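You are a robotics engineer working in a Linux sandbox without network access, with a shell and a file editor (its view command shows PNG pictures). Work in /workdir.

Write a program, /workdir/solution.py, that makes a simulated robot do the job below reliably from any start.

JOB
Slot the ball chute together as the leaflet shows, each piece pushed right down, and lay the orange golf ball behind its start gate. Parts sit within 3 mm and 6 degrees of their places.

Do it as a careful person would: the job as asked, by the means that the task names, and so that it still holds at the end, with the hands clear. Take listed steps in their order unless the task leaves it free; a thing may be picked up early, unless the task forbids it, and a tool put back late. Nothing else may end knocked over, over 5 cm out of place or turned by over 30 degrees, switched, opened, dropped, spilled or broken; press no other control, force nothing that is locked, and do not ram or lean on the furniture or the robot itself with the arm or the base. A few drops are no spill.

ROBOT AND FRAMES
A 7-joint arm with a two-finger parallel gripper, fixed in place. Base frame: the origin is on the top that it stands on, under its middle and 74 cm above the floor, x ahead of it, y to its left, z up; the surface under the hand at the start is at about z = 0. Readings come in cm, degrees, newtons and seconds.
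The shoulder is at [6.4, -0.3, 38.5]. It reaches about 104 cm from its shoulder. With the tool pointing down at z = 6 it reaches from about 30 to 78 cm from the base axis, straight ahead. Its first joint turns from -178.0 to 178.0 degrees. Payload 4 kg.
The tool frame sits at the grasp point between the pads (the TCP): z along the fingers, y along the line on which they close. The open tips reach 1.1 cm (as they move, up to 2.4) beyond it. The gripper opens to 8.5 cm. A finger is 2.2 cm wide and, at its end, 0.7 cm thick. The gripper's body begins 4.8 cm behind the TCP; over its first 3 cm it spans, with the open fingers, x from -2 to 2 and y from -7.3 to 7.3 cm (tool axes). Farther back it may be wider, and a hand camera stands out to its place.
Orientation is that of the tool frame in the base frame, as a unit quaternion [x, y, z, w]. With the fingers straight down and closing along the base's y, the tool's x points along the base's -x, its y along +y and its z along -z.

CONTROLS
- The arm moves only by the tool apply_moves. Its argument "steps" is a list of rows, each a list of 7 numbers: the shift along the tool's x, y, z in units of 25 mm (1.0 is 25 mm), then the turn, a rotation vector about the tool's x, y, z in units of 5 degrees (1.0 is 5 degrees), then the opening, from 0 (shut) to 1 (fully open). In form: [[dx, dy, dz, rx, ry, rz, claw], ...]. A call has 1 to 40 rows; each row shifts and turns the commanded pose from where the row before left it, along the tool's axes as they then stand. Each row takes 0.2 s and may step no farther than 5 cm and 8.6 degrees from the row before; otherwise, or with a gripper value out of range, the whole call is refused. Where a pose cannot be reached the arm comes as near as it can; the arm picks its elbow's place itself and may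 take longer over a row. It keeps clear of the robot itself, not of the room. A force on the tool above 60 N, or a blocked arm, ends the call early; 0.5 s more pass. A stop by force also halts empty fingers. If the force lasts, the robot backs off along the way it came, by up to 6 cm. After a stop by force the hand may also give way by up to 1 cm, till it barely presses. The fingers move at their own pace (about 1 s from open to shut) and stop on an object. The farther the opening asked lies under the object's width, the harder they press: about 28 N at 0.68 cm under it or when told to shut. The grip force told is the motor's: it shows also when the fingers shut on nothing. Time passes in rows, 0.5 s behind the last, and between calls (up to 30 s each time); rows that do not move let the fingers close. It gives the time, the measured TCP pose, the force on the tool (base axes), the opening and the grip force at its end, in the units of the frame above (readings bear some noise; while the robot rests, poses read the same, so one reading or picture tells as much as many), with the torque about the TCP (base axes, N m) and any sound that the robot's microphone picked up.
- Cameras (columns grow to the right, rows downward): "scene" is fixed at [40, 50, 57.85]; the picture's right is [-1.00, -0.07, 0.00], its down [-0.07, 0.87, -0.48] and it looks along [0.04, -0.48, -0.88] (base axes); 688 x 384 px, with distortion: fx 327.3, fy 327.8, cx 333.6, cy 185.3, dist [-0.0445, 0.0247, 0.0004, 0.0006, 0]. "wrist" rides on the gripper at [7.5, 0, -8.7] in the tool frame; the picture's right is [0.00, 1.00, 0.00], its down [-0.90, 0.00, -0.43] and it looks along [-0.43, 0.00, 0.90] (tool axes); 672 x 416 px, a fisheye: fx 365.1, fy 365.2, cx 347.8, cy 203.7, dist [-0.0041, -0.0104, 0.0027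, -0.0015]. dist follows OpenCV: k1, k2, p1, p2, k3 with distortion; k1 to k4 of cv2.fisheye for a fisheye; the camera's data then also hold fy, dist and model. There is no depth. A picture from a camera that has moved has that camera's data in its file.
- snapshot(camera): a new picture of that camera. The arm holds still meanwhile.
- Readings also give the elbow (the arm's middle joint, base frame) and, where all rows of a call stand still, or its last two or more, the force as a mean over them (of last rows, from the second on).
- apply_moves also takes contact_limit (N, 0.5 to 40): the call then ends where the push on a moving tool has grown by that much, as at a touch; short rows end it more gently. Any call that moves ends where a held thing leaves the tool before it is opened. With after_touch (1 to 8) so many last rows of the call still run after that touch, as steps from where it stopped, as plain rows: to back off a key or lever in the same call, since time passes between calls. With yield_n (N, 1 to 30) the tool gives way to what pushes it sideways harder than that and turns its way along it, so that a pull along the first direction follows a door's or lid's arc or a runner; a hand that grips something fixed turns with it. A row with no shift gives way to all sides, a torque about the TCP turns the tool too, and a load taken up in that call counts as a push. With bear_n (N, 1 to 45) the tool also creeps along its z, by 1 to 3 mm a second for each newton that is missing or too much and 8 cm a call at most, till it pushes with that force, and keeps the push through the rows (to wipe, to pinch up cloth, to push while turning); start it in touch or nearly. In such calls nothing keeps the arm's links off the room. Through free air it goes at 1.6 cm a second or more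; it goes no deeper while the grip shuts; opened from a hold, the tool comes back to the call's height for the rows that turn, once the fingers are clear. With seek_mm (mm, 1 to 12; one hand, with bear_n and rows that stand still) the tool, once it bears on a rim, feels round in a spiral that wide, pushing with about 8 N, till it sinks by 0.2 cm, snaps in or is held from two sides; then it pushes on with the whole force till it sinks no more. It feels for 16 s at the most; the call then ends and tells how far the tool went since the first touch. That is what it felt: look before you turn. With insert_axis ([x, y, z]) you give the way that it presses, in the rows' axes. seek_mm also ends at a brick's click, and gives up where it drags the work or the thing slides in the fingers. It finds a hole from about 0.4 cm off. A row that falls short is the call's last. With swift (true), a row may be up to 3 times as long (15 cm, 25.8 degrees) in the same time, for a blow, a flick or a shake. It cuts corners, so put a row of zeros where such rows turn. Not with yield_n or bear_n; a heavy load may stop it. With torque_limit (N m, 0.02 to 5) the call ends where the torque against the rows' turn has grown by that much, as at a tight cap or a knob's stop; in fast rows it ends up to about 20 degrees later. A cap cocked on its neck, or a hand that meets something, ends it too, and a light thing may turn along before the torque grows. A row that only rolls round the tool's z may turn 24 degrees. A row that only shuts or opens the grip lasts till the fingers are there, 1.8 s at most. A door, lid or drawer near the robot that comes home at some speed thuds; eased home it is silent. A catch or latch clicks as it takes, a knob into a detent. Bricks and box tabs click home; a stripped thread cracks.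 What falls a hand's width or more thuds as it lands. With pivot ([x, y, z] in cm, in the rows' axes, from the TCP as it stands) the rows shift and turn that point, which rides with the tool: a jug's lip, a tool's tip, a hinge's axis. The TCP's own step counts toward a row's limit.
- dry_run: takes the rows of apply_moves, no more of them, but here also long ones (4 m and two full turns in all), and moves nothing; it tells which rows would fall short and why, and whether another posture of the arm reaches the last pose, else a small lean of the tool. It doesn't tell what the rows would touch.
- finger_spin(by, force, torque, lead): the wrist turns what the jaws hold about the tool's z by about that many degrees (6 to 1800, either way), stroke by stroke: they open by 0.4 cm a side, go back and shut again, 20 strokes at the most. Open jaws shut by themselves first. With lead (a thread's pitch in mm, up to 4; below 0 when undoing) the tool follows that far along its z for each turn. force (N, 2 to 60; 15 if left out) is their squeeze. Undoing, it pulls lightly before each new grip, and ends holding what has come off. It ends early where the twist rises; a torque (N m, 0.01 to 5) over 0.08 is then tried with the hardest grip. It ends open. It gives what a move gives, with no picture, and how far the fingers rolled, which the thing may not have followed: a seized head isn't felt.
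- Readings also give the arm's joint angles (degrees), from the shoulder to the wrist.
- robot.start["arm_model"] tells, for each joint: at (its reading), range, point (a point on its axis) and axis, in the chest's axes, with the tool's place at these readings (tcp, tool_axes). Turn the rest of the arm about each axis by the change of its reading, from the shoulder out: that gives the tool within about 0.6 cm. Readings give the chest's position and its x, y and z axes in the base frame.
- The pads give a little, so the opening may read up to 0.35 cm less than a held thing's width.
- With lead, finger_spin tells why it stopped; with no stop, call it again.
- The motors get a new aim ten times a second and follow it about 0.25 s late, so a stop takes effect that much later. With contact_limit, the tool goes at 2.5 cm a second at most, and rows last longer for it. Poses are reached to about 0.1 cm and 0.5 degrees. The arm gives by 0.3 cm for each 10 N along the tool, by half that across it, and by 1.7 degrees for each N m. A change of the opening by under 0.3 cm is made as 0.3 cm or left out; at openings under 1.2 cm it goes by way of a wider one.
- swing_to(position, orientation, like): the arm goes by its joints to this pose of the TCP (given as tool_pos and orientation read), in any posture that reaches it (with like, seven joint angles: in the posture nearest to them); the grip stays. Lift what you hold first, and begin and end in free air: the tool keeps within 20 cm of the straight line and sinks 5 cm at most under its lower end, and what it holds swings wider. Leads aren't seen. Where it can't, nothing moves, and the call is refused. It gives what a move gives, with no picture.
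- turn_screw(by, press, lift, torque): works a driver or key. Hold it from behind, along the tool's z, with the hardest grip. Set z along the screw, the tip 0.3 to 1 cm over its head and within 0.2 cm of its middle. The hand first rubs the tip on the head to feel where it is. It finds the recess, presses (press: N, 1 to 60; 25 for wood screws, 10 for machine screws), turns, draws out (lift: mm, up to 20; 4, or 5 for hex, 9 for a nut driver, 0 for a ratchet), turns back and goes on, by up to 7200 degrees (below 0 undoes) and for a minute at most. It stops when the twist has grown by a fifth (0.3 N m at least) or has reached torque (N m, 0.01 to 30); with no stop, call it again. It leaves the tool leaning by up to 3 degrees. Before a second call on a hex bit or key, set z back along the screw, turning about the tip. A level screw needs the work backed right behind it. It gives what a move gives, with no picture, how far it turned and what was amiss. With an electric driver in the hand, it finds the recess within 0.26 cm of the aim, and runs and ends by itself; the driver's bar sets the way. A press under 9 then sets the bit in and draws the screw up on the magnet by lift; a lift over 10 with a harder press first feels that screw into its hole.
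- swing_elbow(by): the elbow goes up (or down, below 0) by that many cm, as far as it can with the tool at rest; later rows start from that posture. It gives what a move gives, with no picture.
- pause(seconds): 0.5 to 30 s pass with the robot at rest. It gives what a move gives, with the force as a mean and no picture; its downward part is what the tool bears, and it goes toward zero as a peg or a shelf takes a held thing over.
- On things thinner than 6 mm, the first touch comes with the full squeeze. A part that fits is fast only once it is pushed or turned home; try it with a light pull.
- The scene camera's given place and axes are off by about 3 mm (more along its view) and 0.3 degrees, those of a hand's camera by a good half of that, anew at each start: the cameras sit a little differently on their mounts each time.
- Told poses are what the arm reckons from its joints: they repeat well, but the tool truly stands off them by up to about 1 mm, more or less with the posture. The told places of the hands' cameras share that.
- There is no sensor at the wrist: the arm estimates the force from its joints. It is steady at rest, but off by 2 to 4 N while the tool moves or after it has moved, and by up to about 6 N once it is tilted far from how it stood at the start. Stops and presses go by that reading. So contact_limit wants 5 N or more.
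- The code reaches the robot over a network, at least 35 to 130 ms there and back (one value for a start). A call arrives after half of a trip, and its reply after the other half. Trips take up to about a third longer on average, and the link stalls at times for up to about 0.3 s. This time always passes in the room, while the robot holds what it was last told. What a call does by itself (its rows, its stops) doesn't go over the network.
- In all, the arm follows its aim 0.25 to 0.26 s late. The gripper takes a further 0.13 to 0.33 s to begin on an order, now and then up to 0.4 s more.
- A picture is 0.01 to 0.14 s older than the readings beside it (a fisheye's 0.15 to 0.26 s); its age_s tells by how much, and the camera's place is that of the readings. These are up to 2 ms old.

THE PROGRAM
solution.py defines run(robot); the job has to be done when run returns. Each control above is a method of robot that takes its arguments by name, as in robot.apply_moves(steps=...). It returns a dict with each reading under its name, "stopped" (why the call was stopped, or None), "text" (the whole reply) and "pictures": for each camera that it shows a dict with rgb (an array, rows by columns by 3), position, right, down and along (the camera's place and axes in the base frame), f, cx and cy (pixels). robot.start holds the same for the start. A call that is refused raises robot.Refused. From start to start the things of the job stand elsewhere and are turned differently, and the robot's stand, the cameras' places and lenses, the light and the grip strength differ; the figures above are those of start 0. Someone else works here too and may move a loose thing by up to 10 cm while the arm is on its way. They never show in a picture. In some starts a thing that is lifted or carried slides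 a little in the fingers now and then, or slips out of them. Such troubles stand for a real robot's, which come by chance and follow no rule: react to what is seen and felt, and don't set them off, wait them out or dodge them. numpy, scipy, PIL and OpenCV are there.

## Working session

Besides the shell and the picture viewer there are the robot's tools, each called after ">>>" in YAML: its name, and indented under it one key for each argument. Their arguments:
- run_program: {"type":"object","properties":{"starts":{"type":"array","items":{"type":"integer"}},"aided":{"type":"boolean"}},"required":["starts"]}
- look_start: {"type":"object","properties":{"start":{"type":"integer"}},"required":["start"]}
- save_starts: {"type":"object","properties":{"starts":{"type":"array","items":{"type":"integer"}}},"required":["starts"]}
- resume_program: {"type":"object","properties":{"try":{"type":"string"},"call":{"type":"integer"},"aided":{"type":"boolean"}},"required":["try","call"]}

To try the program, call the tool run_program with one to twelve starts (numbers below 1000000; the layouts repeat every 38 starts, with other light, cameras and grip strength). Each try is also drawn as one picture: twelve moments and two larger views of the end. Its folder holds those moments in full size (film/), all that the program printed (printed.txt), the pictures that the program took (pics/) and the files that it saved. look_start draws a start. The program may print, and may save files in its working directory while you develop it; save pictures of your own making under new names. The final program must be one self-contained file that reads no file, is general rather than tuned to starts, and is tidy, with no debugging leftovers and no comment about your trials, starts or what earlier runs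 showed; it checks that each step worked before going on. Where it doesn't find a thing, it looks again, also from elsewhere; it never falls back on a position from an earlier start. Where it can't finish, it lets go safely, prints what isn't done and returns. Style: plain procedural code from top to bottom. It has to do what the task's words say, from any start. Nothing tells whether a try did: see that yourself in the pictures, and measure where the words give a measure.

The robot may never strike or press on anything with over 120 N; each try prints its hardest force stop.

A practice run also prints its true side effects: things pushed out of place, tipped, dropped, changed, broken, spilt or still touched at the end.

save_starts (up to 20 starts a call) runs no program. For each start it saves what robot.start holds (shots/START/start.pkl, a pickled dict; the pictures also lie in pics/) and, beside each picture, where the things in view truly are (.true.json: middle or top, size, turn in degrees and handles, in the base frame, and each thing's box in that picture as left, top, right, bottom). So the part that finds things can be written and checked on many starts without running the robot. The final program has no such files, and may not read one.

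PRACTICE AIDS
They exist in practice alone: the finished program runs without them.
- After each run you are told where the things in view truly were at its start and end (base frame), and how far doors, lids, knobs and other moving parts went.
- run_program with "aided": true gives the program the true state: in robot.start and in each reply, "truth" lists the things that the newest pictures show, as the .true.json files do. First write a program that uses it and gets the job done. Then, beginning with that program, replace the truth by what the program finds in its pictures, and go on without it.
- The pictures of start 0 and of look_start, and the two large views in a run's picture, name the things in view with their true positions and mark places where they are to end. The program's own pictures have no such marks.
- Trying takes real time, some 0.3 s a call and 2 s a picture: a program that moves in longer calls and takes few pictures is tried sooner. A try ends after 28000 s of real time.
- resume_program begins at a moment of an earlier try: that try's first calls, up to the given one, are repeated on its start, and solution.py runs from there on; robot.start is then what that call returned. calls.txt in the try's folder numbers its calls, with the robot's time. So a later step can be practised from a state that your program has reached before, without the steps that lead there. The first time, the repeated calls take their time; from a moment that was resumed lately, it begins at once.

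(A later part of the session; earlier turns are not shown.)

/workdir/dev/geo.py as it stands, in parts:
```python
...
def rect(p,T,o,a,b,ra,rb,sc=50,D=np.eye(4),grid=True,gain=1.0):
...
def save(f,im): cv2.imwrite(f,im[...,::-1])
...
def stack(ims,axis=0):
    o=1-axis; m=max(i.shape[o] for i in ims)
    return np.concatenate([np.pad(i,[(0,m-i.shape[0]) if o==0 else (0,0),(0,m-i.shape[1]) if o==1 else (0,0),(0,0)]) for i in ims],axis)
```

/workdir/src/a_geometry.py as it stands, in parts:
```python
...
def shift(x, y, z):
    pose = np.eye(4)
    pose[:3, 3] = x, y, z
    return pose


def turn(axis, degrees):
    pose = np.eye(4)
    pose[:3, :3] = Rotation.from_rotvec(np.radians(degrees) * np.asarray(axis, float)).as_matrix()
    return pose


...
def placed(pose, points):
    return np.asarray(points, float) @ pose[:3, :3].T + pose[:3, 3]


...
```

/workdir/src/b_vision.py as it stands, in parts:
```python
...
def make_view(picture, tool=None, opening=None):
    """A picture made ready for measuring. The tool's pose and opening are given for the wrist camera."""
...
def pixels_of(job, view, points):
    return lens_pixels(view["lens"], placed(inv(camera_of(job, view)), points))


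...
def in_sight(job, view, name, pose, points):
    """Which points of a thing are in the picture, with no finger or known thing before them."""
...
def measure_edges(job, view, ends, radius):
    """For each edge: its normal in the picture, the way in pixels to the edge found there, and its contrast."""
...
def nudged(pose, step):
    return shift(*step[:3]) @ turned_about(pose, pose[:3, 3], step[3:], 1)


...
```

```bash
cd /workdir && cat src/b_vision.py && cat t2.py && cat dev/viz.py dev/geo.py dev/mont.py
```

```text
# ---------------------------------------------------------------- pictures

def make_view(picture, tool=None, opening=None):
    """A picture made ready for measuring. The tool's pose and opening are given for the wrist camera."""
    camera = shift(*picture["position"])
    axes = np.array([picture["right"], picture["down"], picture["along"]]).T
    camera[:3, :3] = Rotation.from_matrix(axes).as_matrix()
    image = cv2.GaussianBlur(np.asarray(picture["rgb"], np.float32), (0, 0), 0.6)
    view = {"lens": picture, "camera": camera, "tool": tool, "image": image * 180 / np.percentile(image, 95)}
    covered = np.ones(image.shape[:2], np.uint8)
    covered[1:-1, 1:-1] = 0
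    if tool is not None:
        for box in finger_boxes(opening):
            corners = np.stack(np.meshgrid(*box.T), -1).reshape(-1, 3)
            pixels = lens_pixels(picture, placed(inv(camera) @ tool, corners))
            cv2.fillConvexPoly(covered, cv2.convexHull(pixels.astype(np.int32)), 1)
    view["free"] = 1 - cv2.dilate(covered, np.ones((11, 11), np.uint8))
    return view


def lens_pixels(lens, points):
    """Pixels of points that are given in the camera's own axes."""
    x, y, z = np.moveaxis(points, -1, 0)
    k = lens["dist"]
    if lens["model"] == "fisheye":
        radius = np.hypot(x, y) + 1e-9
        angle = np.arctan2(radius, z)
        s = np.minimum(angle, 1.3) ** 2
        scale = angle * (1 + s * (k[0] + s * (k[1] + s * (k[2] + s * k[3])))) / radius
        u, v = x * scale, y * scale
    else:
        x, y = x / np.maximum(z, 1), y / np.maximum(z, 1)
        s = np.minimum(x * x + y * y, 3)
        scale = 1 + s * (k[0] + s * (k[1] + s * k[4]))
        u = x * scale + 2 * k[2] * x * y + k[3] * (s + 2 * x * x)
        v = y * scale + 2 * k[3] * x * y + k[2] * (s + 2 * y * y)
    return np.stack([lens["f"] * u + lens["cx"], lens["fy"] * v + lens["cy"]], -1)


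def camera_of(job, view):
    """The camera's pose, with the wrist camera's measured mounting error taken out."""
    return view["camera"] if view["tool"] is None else view["camera"] @ job["mount"]


def pixels_of(job, view, points):
    return lens_pixels(view["lens"], placed(inv(camera_of(job, view)), points))


def rays_of(view, pixels):
    """Lines of sight through pixels, in the camera's own axes, with z = 1."""
    lens = view["lens"]
    matrix = np.array([[lens["f"], 0, lens["cx"]], [0, lens["fy"], lens["cy"]], [0, 0, 1]], float)
    undistort = cv2.fisheye.undistortPoints if lens["model"] == "fisheye" else cv2.undistortPoints
    flat = undistort(np.array(pixels, float).reshape(-1, 1, 2), matrix, np.array(lens["dist"], float))[:, 0]
    return np.column_stack([flat, np.ones(len(flat))])


def sample(image, pixels):
    """The image's values at an array of pixels; 0 outside it."""
    flat = np.clip(pixels, -9, 9999).reshape(-1, 2).astype(np.float32)
    padded = np.pad(flat, ((0, 1024 - len(flat) % 1024), (0, 0))).reshape(-1, 1024, 2)
    values = cv2.remap(image, padded, None, cv2.INTER_LINEAR)
    return values.reshape(-1, *image.shape[2:])[:len(flat)].reshape(pixels.shape[:-1] + image.shape[2:])


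def in_sight(job, view, name, pose, points):
    """Which points of a thing are in the picture, with no finger or known thing before them."""
    seen = sample(view["free"], pixels_of(job, view, points)) > 0
    toward = unit(camera_of(job, view)[:3, 3] - points)
    steps = np.arange(0.25, 14, 0.25)[:, None]
    for other, place in {**job["poses"], name: pose}.items():
        if other in SHAPES and seen.any():
            line = points[seen, None] + toward[seen, None] * steps
            margin = -0.04 if other == name else np.minimum(0.12, steps[:, 0] * 0.2 - 0.08)
            seen[seen] = (distance_to(other, place, line) > margin).all(1)
    return seen


# ---------------------------------------------------------------- fitting shapes to edges

def visible_edges(job, view, name, pose):
    """The ends, in the thing's own frame, of those of its edges that the view should show."""
    edges = SHAPES[name]["edges"]
    middle = edges[:, :2].mean(1)
    toward = unit(placed(inv(pose), camera_of(job, view)[:3, 3]) - middle)
    face, wall = (edges[:, 2] * toward).sum(1), (edges[:, 3] * toward).sum(1)
    keep = face > 0.15
    if name in SEATS:
        keep |= (wall > 0.3) & (face < 0.03)
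    keep[keep] = in_sight(job, view, name, pose, placed(pose, middle[keep]))
    return edges[keep, :2]


def measure_edges(job, view, ends, radius):
    """For each edge: its normal in the picture, the way in pixels to the edge found there, and its contrast."""
    share = np.linspace(0, 1, 7)[:, None]
    pixels = pixels_of(job, view, ends[:, :1] * (1 - share) + ends[:, 1:] * share)
    normal = unit(pixels[:, -1] - pixels[:, 0])[:, ::-1] * (1, -1)
    steps = np.arange(-radius - 1, radius + 1.1, 0.5)
    profile = sample(view["image"], pixels[:, :, None] + normal[:, None, None] * steps[:, None]).mean(1)
    slope = norm(profile[:, 2:] - profile[:, :-2], axis=-1)
    before, peak, after = slope[:, :-2], slope[:, 1:-1], slope[:, 2:]
    merit = np.sqrt(peak) * ((peak >= before) & (peak > after)) * np.exp(-(steps[2:-2] / radius) ** 2)
    best = np.arange(len(ends)), merit.argmax(1)
    fine = 0.25 * (after - before)[best] / np.maximum((2 * peak - before - after)[best], 1e-6)
    return normal, steps[2:-2][best[1]] + np.clip(fine, -0.25, 0.25), peak[best] * (merit[best] > 0)


def edge_equations(job, view, pose, edges, radius):
    """Weighted rows that tie the edges' misses to small moves of the thing and of the camera."""
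    camera = camera_of(job, view)
    ends = placed(pose, edges)
    normal, miss, contrast = measure_edges(job, view, ends, radius)
    points = ends.mean(1)
    local = placed(inv(camera), points)
    moved = lens_pixels(view["lens"], local[:, None] + 0.01 * np.eye(3)) - lens_pixels(view["lens"], local)[:, None]
    rate = (moved * normal[:, None]).sum(-1) / 0.01
    base_rate = rate @ camera[:3, :3].T
    of_thing = np.hstack([base_rate, np.radians(np.cross(points - pose[:3, 3], base_rate))])
    of_camera = -np.hstack([rate, np.radians(np.cross(local, rate))])
    weight = np.clip((contrast - 3) / 12, 0, 1) / np.sqrt(1 + (4 * miss / radius) ** 2)
    return of_thing * weight[:, None], of_camera * weight[:, None], miss * weight


def nudged(pose, step):
    return shift(*step[:3]) @ turned_about(pose, pose[:3, 3], step[3:], 1)


def fit_pose(job, views, name, pose, spread, radii=(5, 3, 2, 2)):
    """Draws a thing's pose onto the edges in the views. spread: the doubt in its shift and turn (base axes)."""
    total = np.zeros(6)
    for k, radius in enumerate(radii):
        if k % 2 == 0:
            edges = [visible_edges(job, view, name, pose) for view in views]
        rows, misses = [np.diag(1 / np.array(spread))], [-total / spread]
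        for view, seen in zip(views, edges):
            of_thing, _, miss = edge_equations(job, view, pose, seen, radius)
            rows.append(of_thing)
            misses.append(miss)
        step = np.linalg.lstsq(np.vstack(rows), np.concatenate(misses), rcond=None)[0]
        pose, total = nudged(pose, step), total + step
    return pose


def support(job, views, name, pose):
    """The share of a thing's edges that the views show just where this pose puts them."""
    found = []
    for view in views:
        _, miss, contrast = measure_edges(job, view, placed(pose, visible_edges(job, view, name, pose)), 4)
        found += list((abs(miss) < 1.2) & (contrast > 5))
    return sum(found) / max(len(found), 12)


LEVEL = (0.5, 0.5, 0.1, 0.05, 0.05, 2.0)


def calibrate_mount(job, views):
    """Fits the board, the base and the wrist camera's mounting error to views from several sides."""
    spread = np.array(LEVEL + LEVEL + (0.2, 0.2, 0.3, 0.3, 0.3, 0.3))
    total = np.zeros(18)
    for radius in (8, 6, 4, 3, 2, 2):
        rows, misses = [np.diag(1 / spread)], [-total / spread]
        for view in views:
            for k, name in enumerate(("board", "base")):
                pose = job["poses"][name]
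                of_thing, of_camera, miss = edge_equations(job, view, pose, visible_edges(job, view, name, pose), radius)
                rows.append(np.hstack([of_thing * (k == 0), of_thing * (k == 1), of_camera]))
                misses.append(miss)
        step = np.linalg.lstsq(np.vstack(rows), np.concatenate(misses), rcond=None)[0]
        total += step
        job["poses"]["board"] = nudged(job["poses"]["board"], step[:6])
        job["poses"]["base"] = nudged(job["poses"]["base"], step[6:12])
        job["mount"] = job["mount"] @ nudged(np.eye(4), step[12:])


from dev.viz import *
K,V=pickle.load(open('runs/005_start16/views.pkl','rb'))
views=[make_view(p,T,8.5) for p,T in V]
B=K@shift(0,-5.5,0)
job={'mount':np.eye(4),'poses':{'board':B,'base':K@shift(0,0,2.4),**{n:B@T for n,T in RACKED.items()}}}
t=time.time();calibrate_mount(job,views);print(time.time()-t)
print(six(job['mount']),six(job['poses']['board'],K),six(job['poses']['base'],K))
for n in job['poses']:
    P=fit_pose(job,views,n,job['poses'][n],(1,1,1,5,5,5)); print(n,six(P,job['poses'][n]),support(job,views,n,P))
save('/tmp/a.png',stack([stack([overlay(job,views[i],sc=1.5) for i in r],1) for r in ((14,6),(9,12))]))
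pickle.dump(job,open('/tmp/job16.pkl','wb'))
import numpy as np, cv2, sys, glob, pickle, time
sys.path.insert(0,'/workdir/dev')
import geo
from geo import stack, save
np.set_printoptions(suppress=True,floatmode='fixed',precision=2,linewidth=200)
exec(''.join(open(f).read() for f in sorted(glob.glob('/workdir/src/*.py'))))
def overlay(job,view,poses=None,sc=2,mask=True):
    im=cv2.resize(np.clip(view['image']*1.2,0,255).astype(np.uint8),None,fx=sc,fy=sc,interpolation=cv2.INTER_CUBIC)
    for name,pose in (poses or job['poses']).items():
        if name not in SHAPES: continue
        e=placed(pose,visible_edges(job,view,name,pose))
        n,m,c=measure_edges(job,view,e,4)
        for (a,b),mm,cc in zip((pixels_of(job,view,e)+.5)*sc-.5,m,c):
            cv2.line(im,tuple((a*16).astype(int)),tuple(((a*.3+b*.7)*16).astype(int)),(0,255,0) if abs(mm)<1.2 and cc>5 else (255,0,255),1,cv2.LINE_AA,4)
    if mask:
        cs,_=cv2.findContours(view['free'],cv2.RETR_LIST,cv2.CHAIN_APPROX_SIMPLE); cv2.drawContours(im,[(c*sc).astype(np.int32) for c in cs],-1,(0,200,255),1)
    return im
def six(T,ref=np.eye(4)):
    E=inv(ref)@T; return np.r_[E[:3,3],turn_between(np.eye(4),E)]
import numpy as np, cv2, pickle, json
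from scipy.spatial.transform import Rotation as Rot
def T_(R=None,p=(0,0,0)):
    T=np.eye(4)
    if R is not None: T[:3,:3]=R
    T[:3,3]=p
    return T
def rot(ax,deg): return Rot.from_euler(ax,deg,degrees=True).as_matrix()
def app(T,P): return np.asarray(P,float)@T[:3,:3].T+T[:3,3]
def camT(p): return T_(Rot.from_matrix(np.array([p['right'],p['down'],p['along']]).T).as_matrix(),p['position'])
def projc(p,C):
    x,y,z=C[...,0],C[...,1],C[...,2]; k=p['dist']
    if p['model']=='fisheye':
        r=np.hypot(x,y)+1e-12; t=np.arctan2(r,z); t2=t*t
        s=t*(1+t2*(k[0]+t2*(k[1]+t2*(k[2]+t2*k[3]))))/r
        u,v=x*s,y*s
    else:
        x,y=x/z,y/z; r2=x*x+y*y; s=1+r2*(k[0]+r2*(k[1]+r2*k[4]))
        u=x*s+2*k[2]*x*y+k[3]*(r2+2*x*x); v=y*s+k[2]*(r2+2*y*y)+2*k[3]*x*y
    return np.stack([p['f']*u+p['cx'],p['fy']*v+p['cy']],-1)
def proj(p,P,D=np.eye(4)): return projc(p,app(np.linalg.inv(camT(p)@D),P))
def rect(p,T,o,a,b,ra,rb,sc=50,D=np.eye(4),grid=True,gain=1.0):
    A,B=np.meshgrid(np.arange(ra[0],ra[1],1/sc),np.arange(rb[1],rb[0],-1/sc))
    P=np.array(o)+A[...,None]*np.array(a)+B[...,None]*np.array(b)
    uv=proj(p,app(T,P),D).astype(np.float32)
    im=cv2.remap(np.ascontiguousarray(p['rgb']),uv[...,0],uv[...,1],cv2.INTER_CUBIC)
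    im=np.clip(im*gain,0,255).astype(np.uint8)
    if grid:
        for i in range(int(np.ceil(ra[0])),int(ra[1])+1):
            x=int(round((i-ra[0])*sc)); cv2.putText(im,str(i),(x-6,12),0,0.4,(0,255,0))
            for j in range(int(np.ceil(rb[0])),int(rb[1])+1):
                y=int(round((rb[1]-j)*sc)); cv2.drawMarker(im,(x,y),(0,255,255),0,5)
                if i==int(np.ceil(ra[0])): cv2.putText(im,str(j),(2,y+4),0,0.4,(0,255,0))
    return im
def save(f,im): cv2.imwrite(f,im[...,::-1])
def loadpic(f):
    p=json.load(open(f.replace('.png','.json'))); p={k:(np.array(v) if isinstance(v,list) else v) for k,v in p.items()}
    p['rgb']=np.ascontiguousarray(cv2.imread(f)[...,::-1]); return p
def stack(ims,axis=0):
    o=1-axis; m=max(i.shape[o] for i in ims)
    return np.concatenate([np.pad(i,[(0,m-i.shape[0]) if o==0 else (0,0),(0,m-i.shape[1]) if o==1 else (0,0),(0,0)]) for i in ims],axis)
import sys
from PIL import Image
out,cols,sc=sys.argv[1],int(sys.argv[2]),float(sys.argv[3]); fs=sys.argv[4:]
ims=[Image.open(f).convert('RGB') for f in fs]
w,h=int(ims[0].width*sc),int(ims[0].height*sc)
M=Image.new('RGB',(w*cols,h*((len(ims)+cols-1)//cols)))
for i,im in enumerate(ims): M.paste(im.resize((w,h),Image.LANCZOS),(w*(i%cols),h*(i//cols)))
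M.save(out)
```

```bash
cd /workdir && cat dev/base.py dev/base2.py dev/base3.py dev/base4.py 2>/dev/null
```

```text
import numpy as np, pickle
from scipy.spatial.transform import Rotation as Rot

def T_(R=None,p=(0,0,0)):
    T=np.eye(4)
    if R is not None: T[:3,:3]=R
    T[:3,3]=p
    return T
def rot(ax,deg): return Rot.from_euler(ax,deg,degrees=True).as_matrix()
DOWN=np.diag([-1.,1,-1])
S={}
def pose(r): return T_(Rot.from_quat(r['orientation']).as_matrix(),r['tool_pos'])
def rows_to(A,B,claw,step=4.0,turn=8.0):
    rv=Rot.from_matrix(A[:3,:3].T@B[:3,:3]).as_rotvec()
    d=B[:3,3]-A[:3,3]
    n=int(max(1,np.ceil(np.linalg.norm(d)/step),np.ceil(np.degrees(np.linalg.norm(rv))/turn)))
    rows=[];R=A[:3,:3]
    for i in range(n):
        rows.append([*(R.T@d/n/2.5),*(np.degrees(rv)/n/5),claw])
        R=R@Rot.from_rotvec(rv/n).as_matrix()
    return [[float(x) for x in r] for r in rows]
def move(robot,B,claw=None,step=4.0,turn=8.0,**kw):
    if claw is not None: S['claw']=claw
    rows=rows_to(pose(S['r']),B,S['claw'],step,turn)
    for i in range(0,len(rows),40):
        S['r']=robot.apply_moves(steps=rows[i:i+40],**kw)
        if S['r']['stopped']: print('STOP',S['r']['stopped']); break
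    E=np.linalg.inv(B)@pose(S['r'])
    print('move err',E[:3,3].round(2),np.degrees(Rot.from_matrix(E[:3,:3]).as_rotvec()).round(2),S['r']['joint angles'],S['r']['contact_force'],S['r']['opening'],list(S['r']['pictures']))
    return S['r']
def kit_true(r):
    b=[t for t in r['truth'] if t['name']=='chute bed'][0]
    R=rot('z',b['yaw']+90)
    return T_(R,np.array([*b['centre'][:2],0])-R@[21.5,-5.5,0])
def view(at,dist,az,el):
    """tool pose (kit frame) so the camera looks at 'at' heading az, el below horizontal"""
    R=rot('z',az)@rot('y',-(64.5-el))@DOWN
    along=R@[-0.4308,0,0.9025]
    c=np.array(at)-dist*along
    return T_(R,c-R@[7.5,0,-8.7])
def wrap(a): return (a+180)%360-180
def hdg(T):
    y=T[:3,1]; return np.degrees(np.arctan2(y[1],y[0]))+90
def azi(T): return np.degrees(np.arctan2(T[1,3],T[0,3]-6))
def go(robot,B,claw=None,**kw):
    A=pose(S['r'])
    q=S['r']['joint angles'][6]
    a0=q+wrap(hdg(A)-azi(A)-q); a1=wrap(hdg(B)-azi(B))
    tot=a1-a0+wrap(azi(B)-azi(A))
    if abs(tot)>120:
        for f in (1/3,2/3):
            move(robot,T_(rot('z',tot*f)@A[:3,:3],A[:3,3]*(1-f)+B[:3,3]*f),claw,**kw)
    return move(robot,B,claw,**kw)
def snap(robot,cam='wrist'):
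    S['r']=robot.pause(seconds=0.5)
    return robot.snapshot(camera=cam)
def move(robot,B,claw=None,step=4.0,turn=8.0,tag='',**kw):
    if claw is not None: S['claw']=claw
    if 'cmd' not in S: S['cmd']=pose(S['r'])
    rows=rows_to(S['cmd'],B,S['claw'],step,turn)
    S['cmd']=B.copy()
    for i in range(0,len(rows),40):
        S['r']=robot.apply_moves(steps=rows[i:i+40],**kw)
        if S['r']['stopped']: print('STOP',S['r']['stopped']); S['cmd']=pose(S['r']); break
    E=np.linalg.inv(B)@pose(S['r'])
    print(tag,'err',E[:3,3].round(2),np.degrees(Rot.from_matrix(E[:3,:3]).as_rotvec()).round(2),S['r']['joint angles'],S['r']['contact_force'])
    return S['r']
def grip(robot,c):
    S['claw']=c
    S['r']=robot.apply_moves(steps=[[0,0,0,0,0,0,c]]*2)
    print('grip',S['r']['opening'],S['r']['gripper_force'],S['r']['contact_force'],S['r']['time'])
np.set_printoptions(suppress=True,floatmode='fixed',precision=2,sign=' ',linewidth=200)
def up(T,h):
    T=T.copy(); T[2,3]+=h; return T
def settle(robot,B,n=4):
    C=B.copy()
    for i in range(n):
        move(robot,C,step=1,tag='  settle')
        e=B[:3,3]-pose(S['r'])[:3,3]
        if np.hypot(*e[:2])<0.03: break
        C[:2,3]+=0.7*e[:2]
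def truth(robot,K,name):
    r=robot.snapshot(camera='scene')
    for t in r['truth']:
        if t['name'] in (name,'chute base'): print('   TRUE',t['name'],(np.linalg.inv(K)@[*t['centre'],1])[:3],t['yaw'],t['tilt'],t['foot_top_z'])
def pick(robot,P,op=0.35,cl=0):
    go(robot,up(P,10),op); move(robot,up(P,1),step=2); settle(robot,P); grip(robot,cl)
    Q=pose(S['r']); move(robot,up(S['cmd'],3),step=0.5); move(robot,up(P,24-P[2,3])); return Q
def lower(robot,P,hs):
    for h in hs:
        move(robot,up(P,h),step=0.3,tag='h%.2f'%h)
        if 'sound' in S['r']['text']: print(S['r']['text'])
        if S['r']['contact_force'][2]>30: break
_move=move
def move(robot,B,claw=None,step=4.0,turn=8.0,tag='',**kw):
    import io,contextlib
    with contextlib.redirect_stdout(io.StringIO()) as f: r=_move(robot,B,claw,step,turn,tag,**kw)
    E=np.linalg.inv(B)@pose(r)
    if r['stopped'] or np.linalg.norm(E[:3,3])>0.6 or np.linalg.norm(r['contact_force'])>15: print(f.getvalue().strip())
    extra=[k for k in r if k not in S['keys'] and not k.startswith('joints allow')]
    if extra: print({k:r[k] for k in extra})
    S['log'].append((S.get('job'),tag,{k:v for k,v in r.items() if k!='pictures'}))
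    return r
def reach(T): return np.linalg.norm(T[:3,3]-30.95*T[:3,2]-[6,0,38.5])
def lean(T,axis=None):
    if axis is None:
        a=np.radians(azi(T)); axis=np.array([-np.sin(a),np.cos(a),0])
    for d in range(0,40):
        for s in (1,-1):
            L=T_(Rot.from_rotvec(np.radians(s*d)*axis).as_matrix()@T[:3,:3],T[:3,3])
            if reach(L)<71.5: return L
def pick(robot,P,op=0.35,cl=0):
    go(robot,lean(up(P,10)),op); snap(robot); move(robot,up(P,1),step=2); settle(robot,P); grip(robot,cl)
    Q=pose(S['r']); move(robot,S['cmd'],tag='gripped'); move(robot,up(S['cmd'],3),step=0.5,tag='l3'); move(robot,lean(up(P,24-P[2,3])),tag='l24'); return Q
def run(robot):
    S['r']=robot.start; S['claw']=0.35; S['keys']=set(robot.start); S['log']=[('start','',{k:v for k,v in robot.start.items() if k!='pictures'})]
    K=kit_true(robot.start)
    A=pose(robot.start); A[2,3]=38; move(robot,A)
    G=rot('z',90)@DOWN; inv=np.linalg.inv
    go(robot,K@T_(G,(-8,-5,34))); snap(robot)
    C=K@T_(None,(0,0,2.4))
    jobs=[('tall brace',K@T_(None,(-9,-14.5,2.2)),T_(G,(0,0,7.8)),C@T_(None,(-8.5,0,0)),[1.3,.7,-.2]),
     ('short brace',K@T_(None,(-3,-14.5,2.2)),T_(G,(0,0,3.1)),C@T_(None,(3,0,0)),[1.3,.7,-.2]),
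     ('chute bed',K@T_(rot('z',-90),(21.5,-5.5+9.45,2.3)),T_(rot('z',180)@DOWN,(6,0,1.0)),C@T_(rot('y',20),(-8.5,0,7.65)),[3.8,2.5,-.1]),
     ('chute side',K@T_(rot('z',-90),(-18.5,5.75,1.0)),T_(rot('y',20),(7.5,0,10.59-.364*7.5))@T_(rot('z',180)@DOWN,(0,0,1.1)),C@T_(None,(-11,2.845,0)),[7.5,3,1,-.3]),
     ('chute side',K@T_(rot('z',-90),(-23.5,5.75,1.0)),T_(rot('y',20),(7.5,0,10.59-.364*7.5))@T_(rot('z',180)@DOWN,(0,0,1.1)),C@T_(None,(-11,-2.845,0)),[7.5,3,1,-.3]),
     ('start gate',K@T_(None,(3,-14.5,1.0)),T_(G,(0,0,5.0)),C@T_(None,(-.8,0,4.2)),[3.2,2,1.0,-.3])]
    for n,(name,src,g,dst,hs) in enumerate(jobs):
        print('=====',name); S['job']=(n,name)
        bed='bed' in name
        P=src@g
        if bed: P=lean(P@T_(None,(0,0,1)),P[:3,0])@T_(None,(0,0,-.5))
        Q=pick(robot,P,0.8 if bed else 0.3,0.47 if bed else 0)
        P=dst@inv(src)@Q
        go(robot,up(P,24-P[2,3]),tag='over'); move(robot,up(P,hs[0]+1)); snap(robot); move(robot,up(P,hs[0]+1),tag='hover'); settle(robot,up(P,hs[0]))
        P[:2,3]=S['cmd'][:2,3]
        lower(robot,P,hs[1:])
        move(robot,up(S['cmd'],pose(S['r'])[2,3]-S['cmd'][2,3]))
        grip(robot,0.7 if bed else 0.2); move(robot,up(P,24-P[2,3]))
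    S['job']=(6,'orange golf ball')
    Q=pick(robot,lean(K@T_(rot('z',180)@DOWN,(9,-14.5,4.05+1.4))),0.8,0.45)
    P=C@T_(rot('z',180)@DOWN,(-3.5,0,8.42+1.4+0.7))
    go(robot,up(P,24-P[2,3]),tag='over'); move(robot,up(P,2)); lower(robot,P,[0]); grip(robot,0.7);move(robot,up(P,12)); snap(robot); move(robot,up(P,12))
    pickle.dump((K,S['log']),open('log.pkl','wb'))
```

```bash
cd /workdir && python t2.py && ls runs/005_start16 runs/005_start16/pics | head -60; cat shots/3/*.true.json shots/3/pics/*wrist*.true.json 2>/dev/null | head -c 1500; ls shots/3 shots/3/pics
```

```text
0.8797290325164795
[ 0.02  0.10  0.33 -0.06 -0.08 -0.19] [ 0.09 -5.57 -0.13 -0.12 -0.00  0.08] [ 0.11 -0.09  2.33  0.03 -0.02  0.05]
board [ 0.00  0.00  0.00 -0.08  0.01 -0.00] 0.7564382365779135
base [-0.00 -0.00 -0.00  0.12 -0.02 -0.00] 0.9990557129367328
tall brace [ 0.07 -0.05 -0.16  0.52  0.13  0.04] 0.8402061855670103
short brace [ 0.07 -0.05 -0.16  1.95  0.08  0.27] 0.6828478964401294
bed [-0.02  0.08 -0.02  0.53 -0.19 -0.04] 0.8639240506329114
first side [ 0.05 -0.11 -0.08  0.02  0.09  0.01] 0.9128630705394191
second side [ 0.08 -0.09  0.03 -1.27  0.64  0.12] 0.8789954337899544
gate [ 0.05 -0.13 -0.05 -0.18  0.03 -0.04] 0.8345323741007195
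runs/005_start16:
calls.txt
film
film.png
pics
printed.txt
solution.py
views.pkl

runs/005_start16/pics:
000_scene.json
000_scene.png
000_wrist.json
000_wrist.png
005_wrist.json
005_wrist.png
008_wrist.json
008_wrist.png
012_wrist.json
012_wrist.png
015_wrist.json
015_wrist.png
019_wrist.json
019_wrist.png
022_wrist.json
022_wrist.png
025_wrist.json
025_wrist.png
029_wrist.json
029_wrist.png
033_wrist.json
033_wrist.png
036_wrist.json
036_wrist.png
040_wrist.json
040_wrist.png
043_wrist.json
043_wrist.png
047_wrist.json
047_wrist.png
050_wrist.json
050_wrist.png
054_wrist.json
054_wrist.png
{"time_s": 0.0, "things": [{"name": "tall brace", "centre": [35.0, 37.0, 6.8], "size": [9.2, 0.6, 11.5], "yaw": -180.0, "tilt": 0, "foot_top_z": [1.1, 12.6], "box": [385, 85, 408, 183]}, {"name": "short brace", "centre": [35.0, 43.0, 3.2], "size": [9.2, 0.6, 4.1], "yaw": -180.0, "tilt": 0, "foot_top_z": [1.1, 5.2], "box": [433, 86, 455, 171]}, {"name": "chute bed", "centre": [26.0, 67.5, 2.3], "size": [23.7, 4.5, 0.6], "yaw": 0.0, "tilt": 0, "foot_top_z": [2.0, 2.6], "box": [555, -29, 659, 162]}, {"name": "chute side", "centre": [26.0, 22.5, 6.3], "size": [22.5, 0.6, 10.6], "yaw": 0.0, "tilt": 0, "foot_top_z": [1.0, 11.6], "box": [209, -73, 285, 147]}, {"name": "chute side", "centre": [26.0, 27.5, 6.3], "size": [22.5, 0.6, 10.6], "yaw": 0.0, "tilt": 0, "foot_top_z": [1.0, 11.6], "box": [278, -75, 319, 145]}, {"name": "start gate", "centre": [35.0, 49.0, 3.9], "size": [9.2, 0.6, 5.8], "yaw": -180.0, "tilt": 0, "foot_top_z": [1.0, 6.8], "box": [476, 89, 510, 172]}, {"name": "orange golf ball", "centre": [35.0, 55.0, 4.0], "size": [4.3, 4.3, 4.3], "yaw": 90.0, "tilt": 0, "foot_top_z": [1.9, 6.2], "box": [518, 115, 552, 152]}, {"name": "chute work board", "centre": [26.0, 46.0, 1.3], "size":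 [54.0, 30.0, 2.6], "yaw": 90.0, "tilt": 0, "foot_top_z": [0.0, 2.6], "box": [214, -67, 670, 177]}, {"name": "chute base", "centre": [20.5, 46.0, 1.5], "size": [27.0, 10.4, 1.8], "yaw": 90.0, "tilt": 0, "foot_top_z": [0.6, 2.4], "box": [352, -46, 588, 67]}, {"name": "green long-sleeved shirt",shots/3:
pics
start.pkl

shots/3/pics:
000_scene.json
000_scene.png
000_scene.true.json
000_wrist.json
000_wrist.png
000_wrist.true.json
```

View /tmp/a.png

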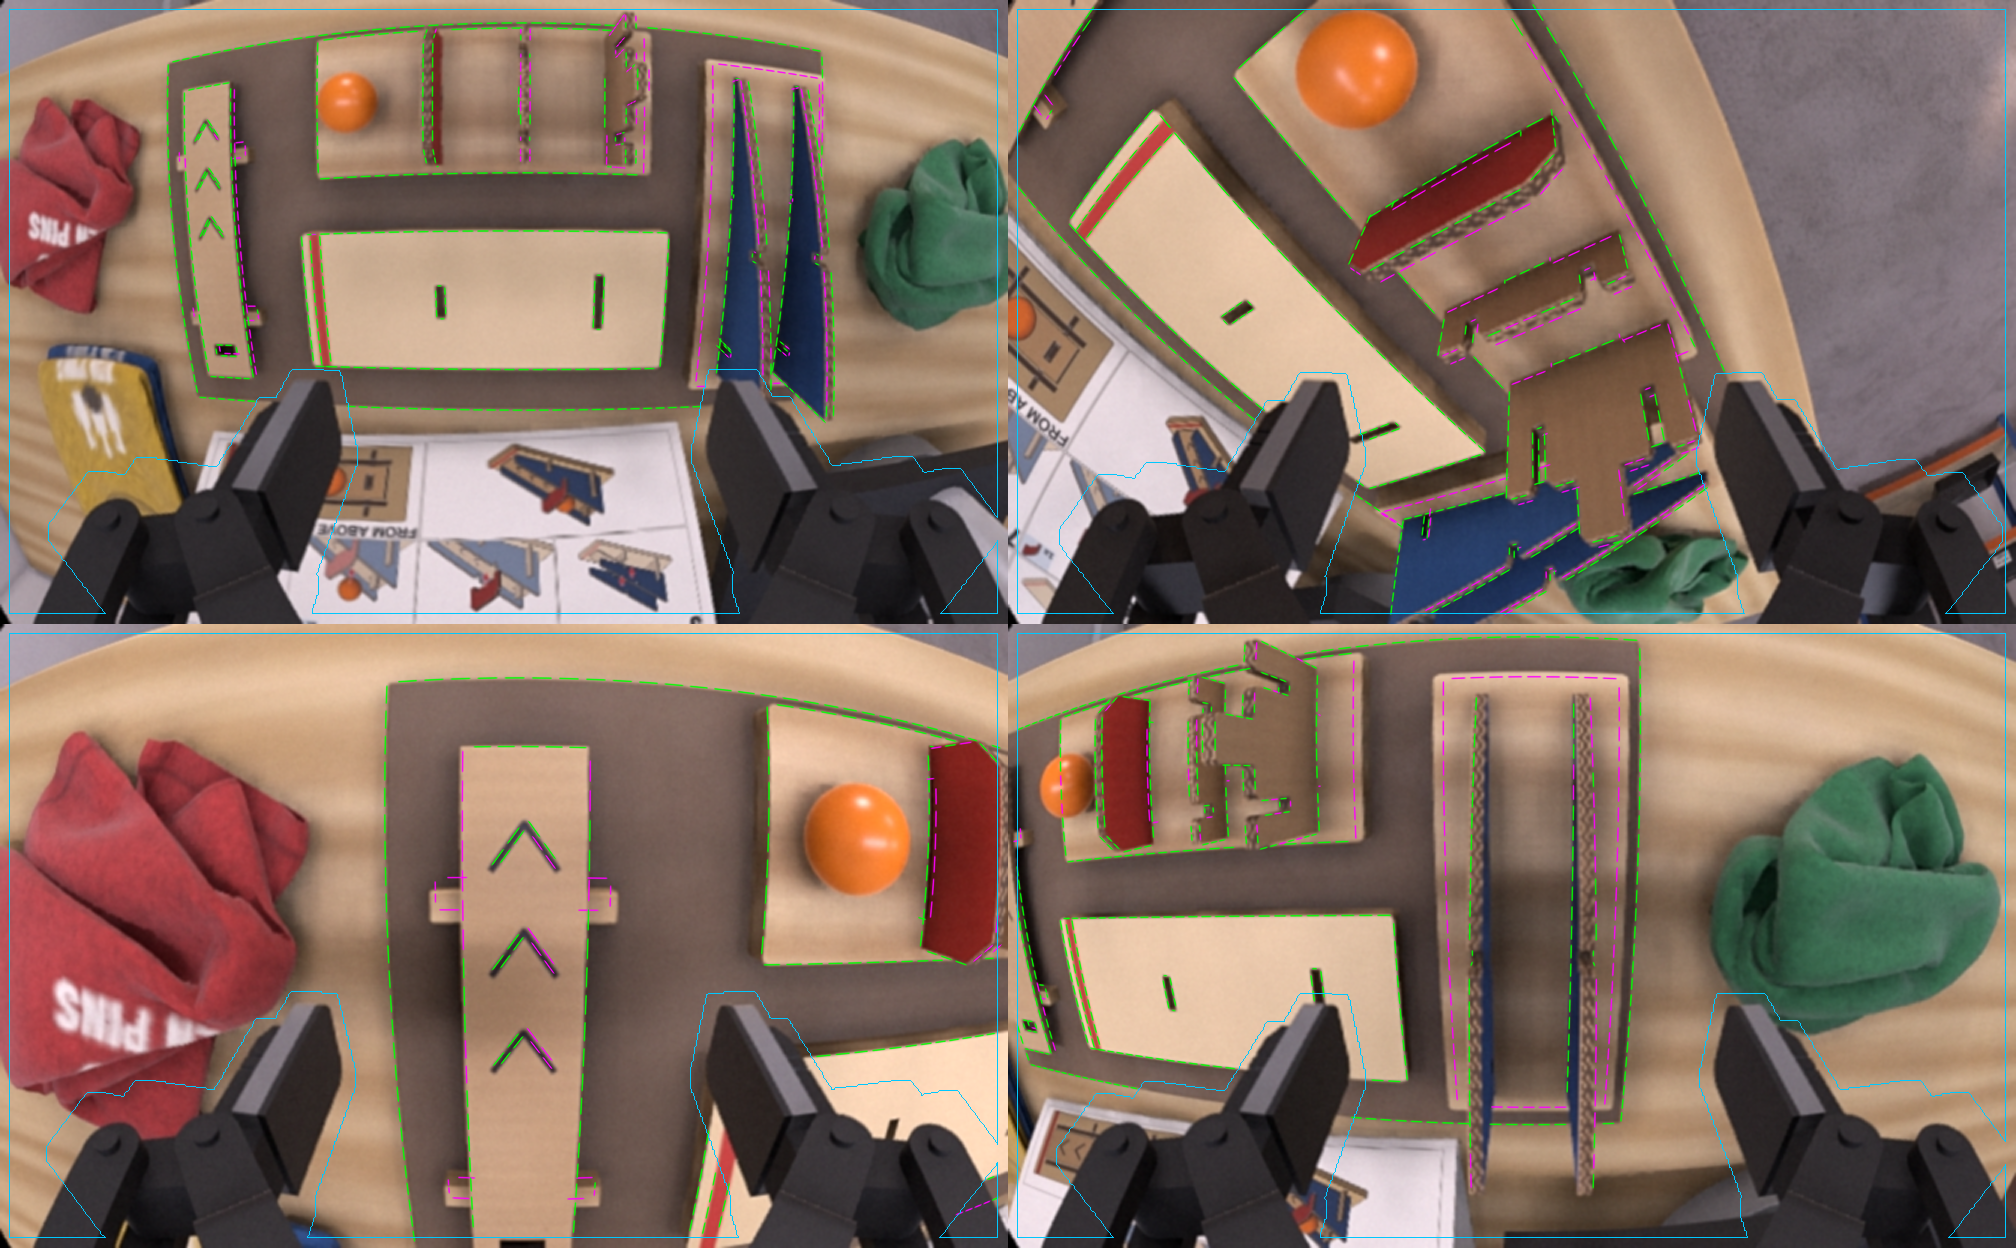

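```bash
cd /workdir && cat > t3.py <<'EOF'
from dev.viz import *
K,V=pickle.load(open('runs/005_start16/views.pkl','rb'))
views=[make_view(p,T,8.5) for p,T in V]
B=K@shift(0,-5.5,0)
job={'mount':np.eye(4),'poses':{'board':B,'base':K@shift(0,0,2.4),**{n:B@T for n,T in RACKED.items()}}}
# rects: x0,x1,y0,y1,z in board frame
R=np.array([[-27,27,-15,15,.6],[-12,12,-14.2,-3.8,2.2],[-26,-16,-12.5,12.5,2.6],[17.75,25.25,-6.5,-5.5,2.0],[17.75,25.25,6.1,7.1,2.0],[-13.5,13.5,.3,10.7,2.4],[19.2,23.8,-11.85,11.85,2.6]])
def edges(r):
    E=[]
    c=np.array([[r[0],r[2],r[4]],[r[1],r[2],r[4]],[r[1],r[3],r[4]],[r[0],r[3],r[4]]])
    for a,b in zip(c,np.roll(c,-1,0)):
        s=np.linspace(.03,.97,15)
        E+=[(a+(b-a)*u,a+(b-a)*v) for u,v in zip(s,s[1:])]
    return np.array(E)
x=np.r_[np.zeros(6),np.zeros(3),R.ravel()]; x0=x.copy()
sp=np.r_[.3,.3,.3,.3,.3,.3,.3,.3,.5,np.ones(R.size)]; sp[9+25:9+29]=0.001
def unpack(x): return {'mount':nudged(np.eye(4),x[:6]),'poses':job['poses']},B@shift(x[6],x[7],0)@turn(Z,x[8]),x[9:].reshape(-1,5)
def pts(x):
    j,P,R=unpack(x); return j,placed(P,np.concatenate([edges(r) for r in R]))
for rad in (8,6,4,3,2,2,2):
    J=[np.diag(1/sp)];m=[(x0-x)/sp]
    j,E=pts(x); D=[pts(x+np.eye(len(x))[i]*.01) for i in range(len(x))]
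    for v in views:
        jj={'mount':j['mount'],'poses':{k:p for k,p in job['poses'].items() if k!='board'}}
        ok=in_sight(jj,v,'base',job['poses']['base'],E.mean(1)+[0,0,.05])
        n,ms,c=measure_edges(j,v,E[ok],rad)
        p0=pixels_of(j,v,E[ok].mean(1))
        A=np.array([((pixels_of(a,v,b[ok].mean(1))-p0)*n).sum(1)/.01 for a,b in D]).T
        w=np.clip((c-3)/12,0,1)/np.sqrt(1+(4*ms/rad)**2)
        J.append(A*w[:,None]);m.append(ms*w)
    x=x+np.linalg.lstsq(np.vstack(J),np.concatenate(m),rcond=None)[0]
    print(np.concatenate(m).std())
print(x[:9]);print(x[9:].reshape(-1,5))
j,P,_=unpack(x); job['mount']=j['mount']; job['poses']={'board':P,'base':P@shift(0,5.5,2.4),**{n:P@T for n,T in RACKED.items()}}
pickle.dump(job,open('/tmp/job16.pkl','wb'))
save('/tmp/a.png',stack([geo.rect(V[9][0],P@RACKED['bed'],(0,0,z),(1,0,0),(0,1,0),(-3.5,22.5),(-4.5,4.5),60,D=job['mount']) for z in (.3,-.3)]))
EOF
python t3.py
```

```text
1.3457702160604357
0.48423978523025246
0.2997484940607098
0.26189547844069627
0.21883920254512157
0.21637355448959394
0.21587717792183542
[ 0.01  0.09  0.35 -0.07 -0.06 -0.17  0.10 -0.09  0.03]
[[-26.96  27.00 -14.98  14.98   0.42]
 [-11.99  12.00 -14.19  -3.77   2.12]
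 [-26.00 -15.97 -12.52  12.52   2.48]
 [ 17.99  24.97  -6.61  -5.38   1.88]
 [ 18.00  24.98   6.42   7.62   1.86]
 [-13.50  13.50   0.30  10.70   2.30]
 [ 19.22  23.75 -11.85  11.88   2.57]]
```

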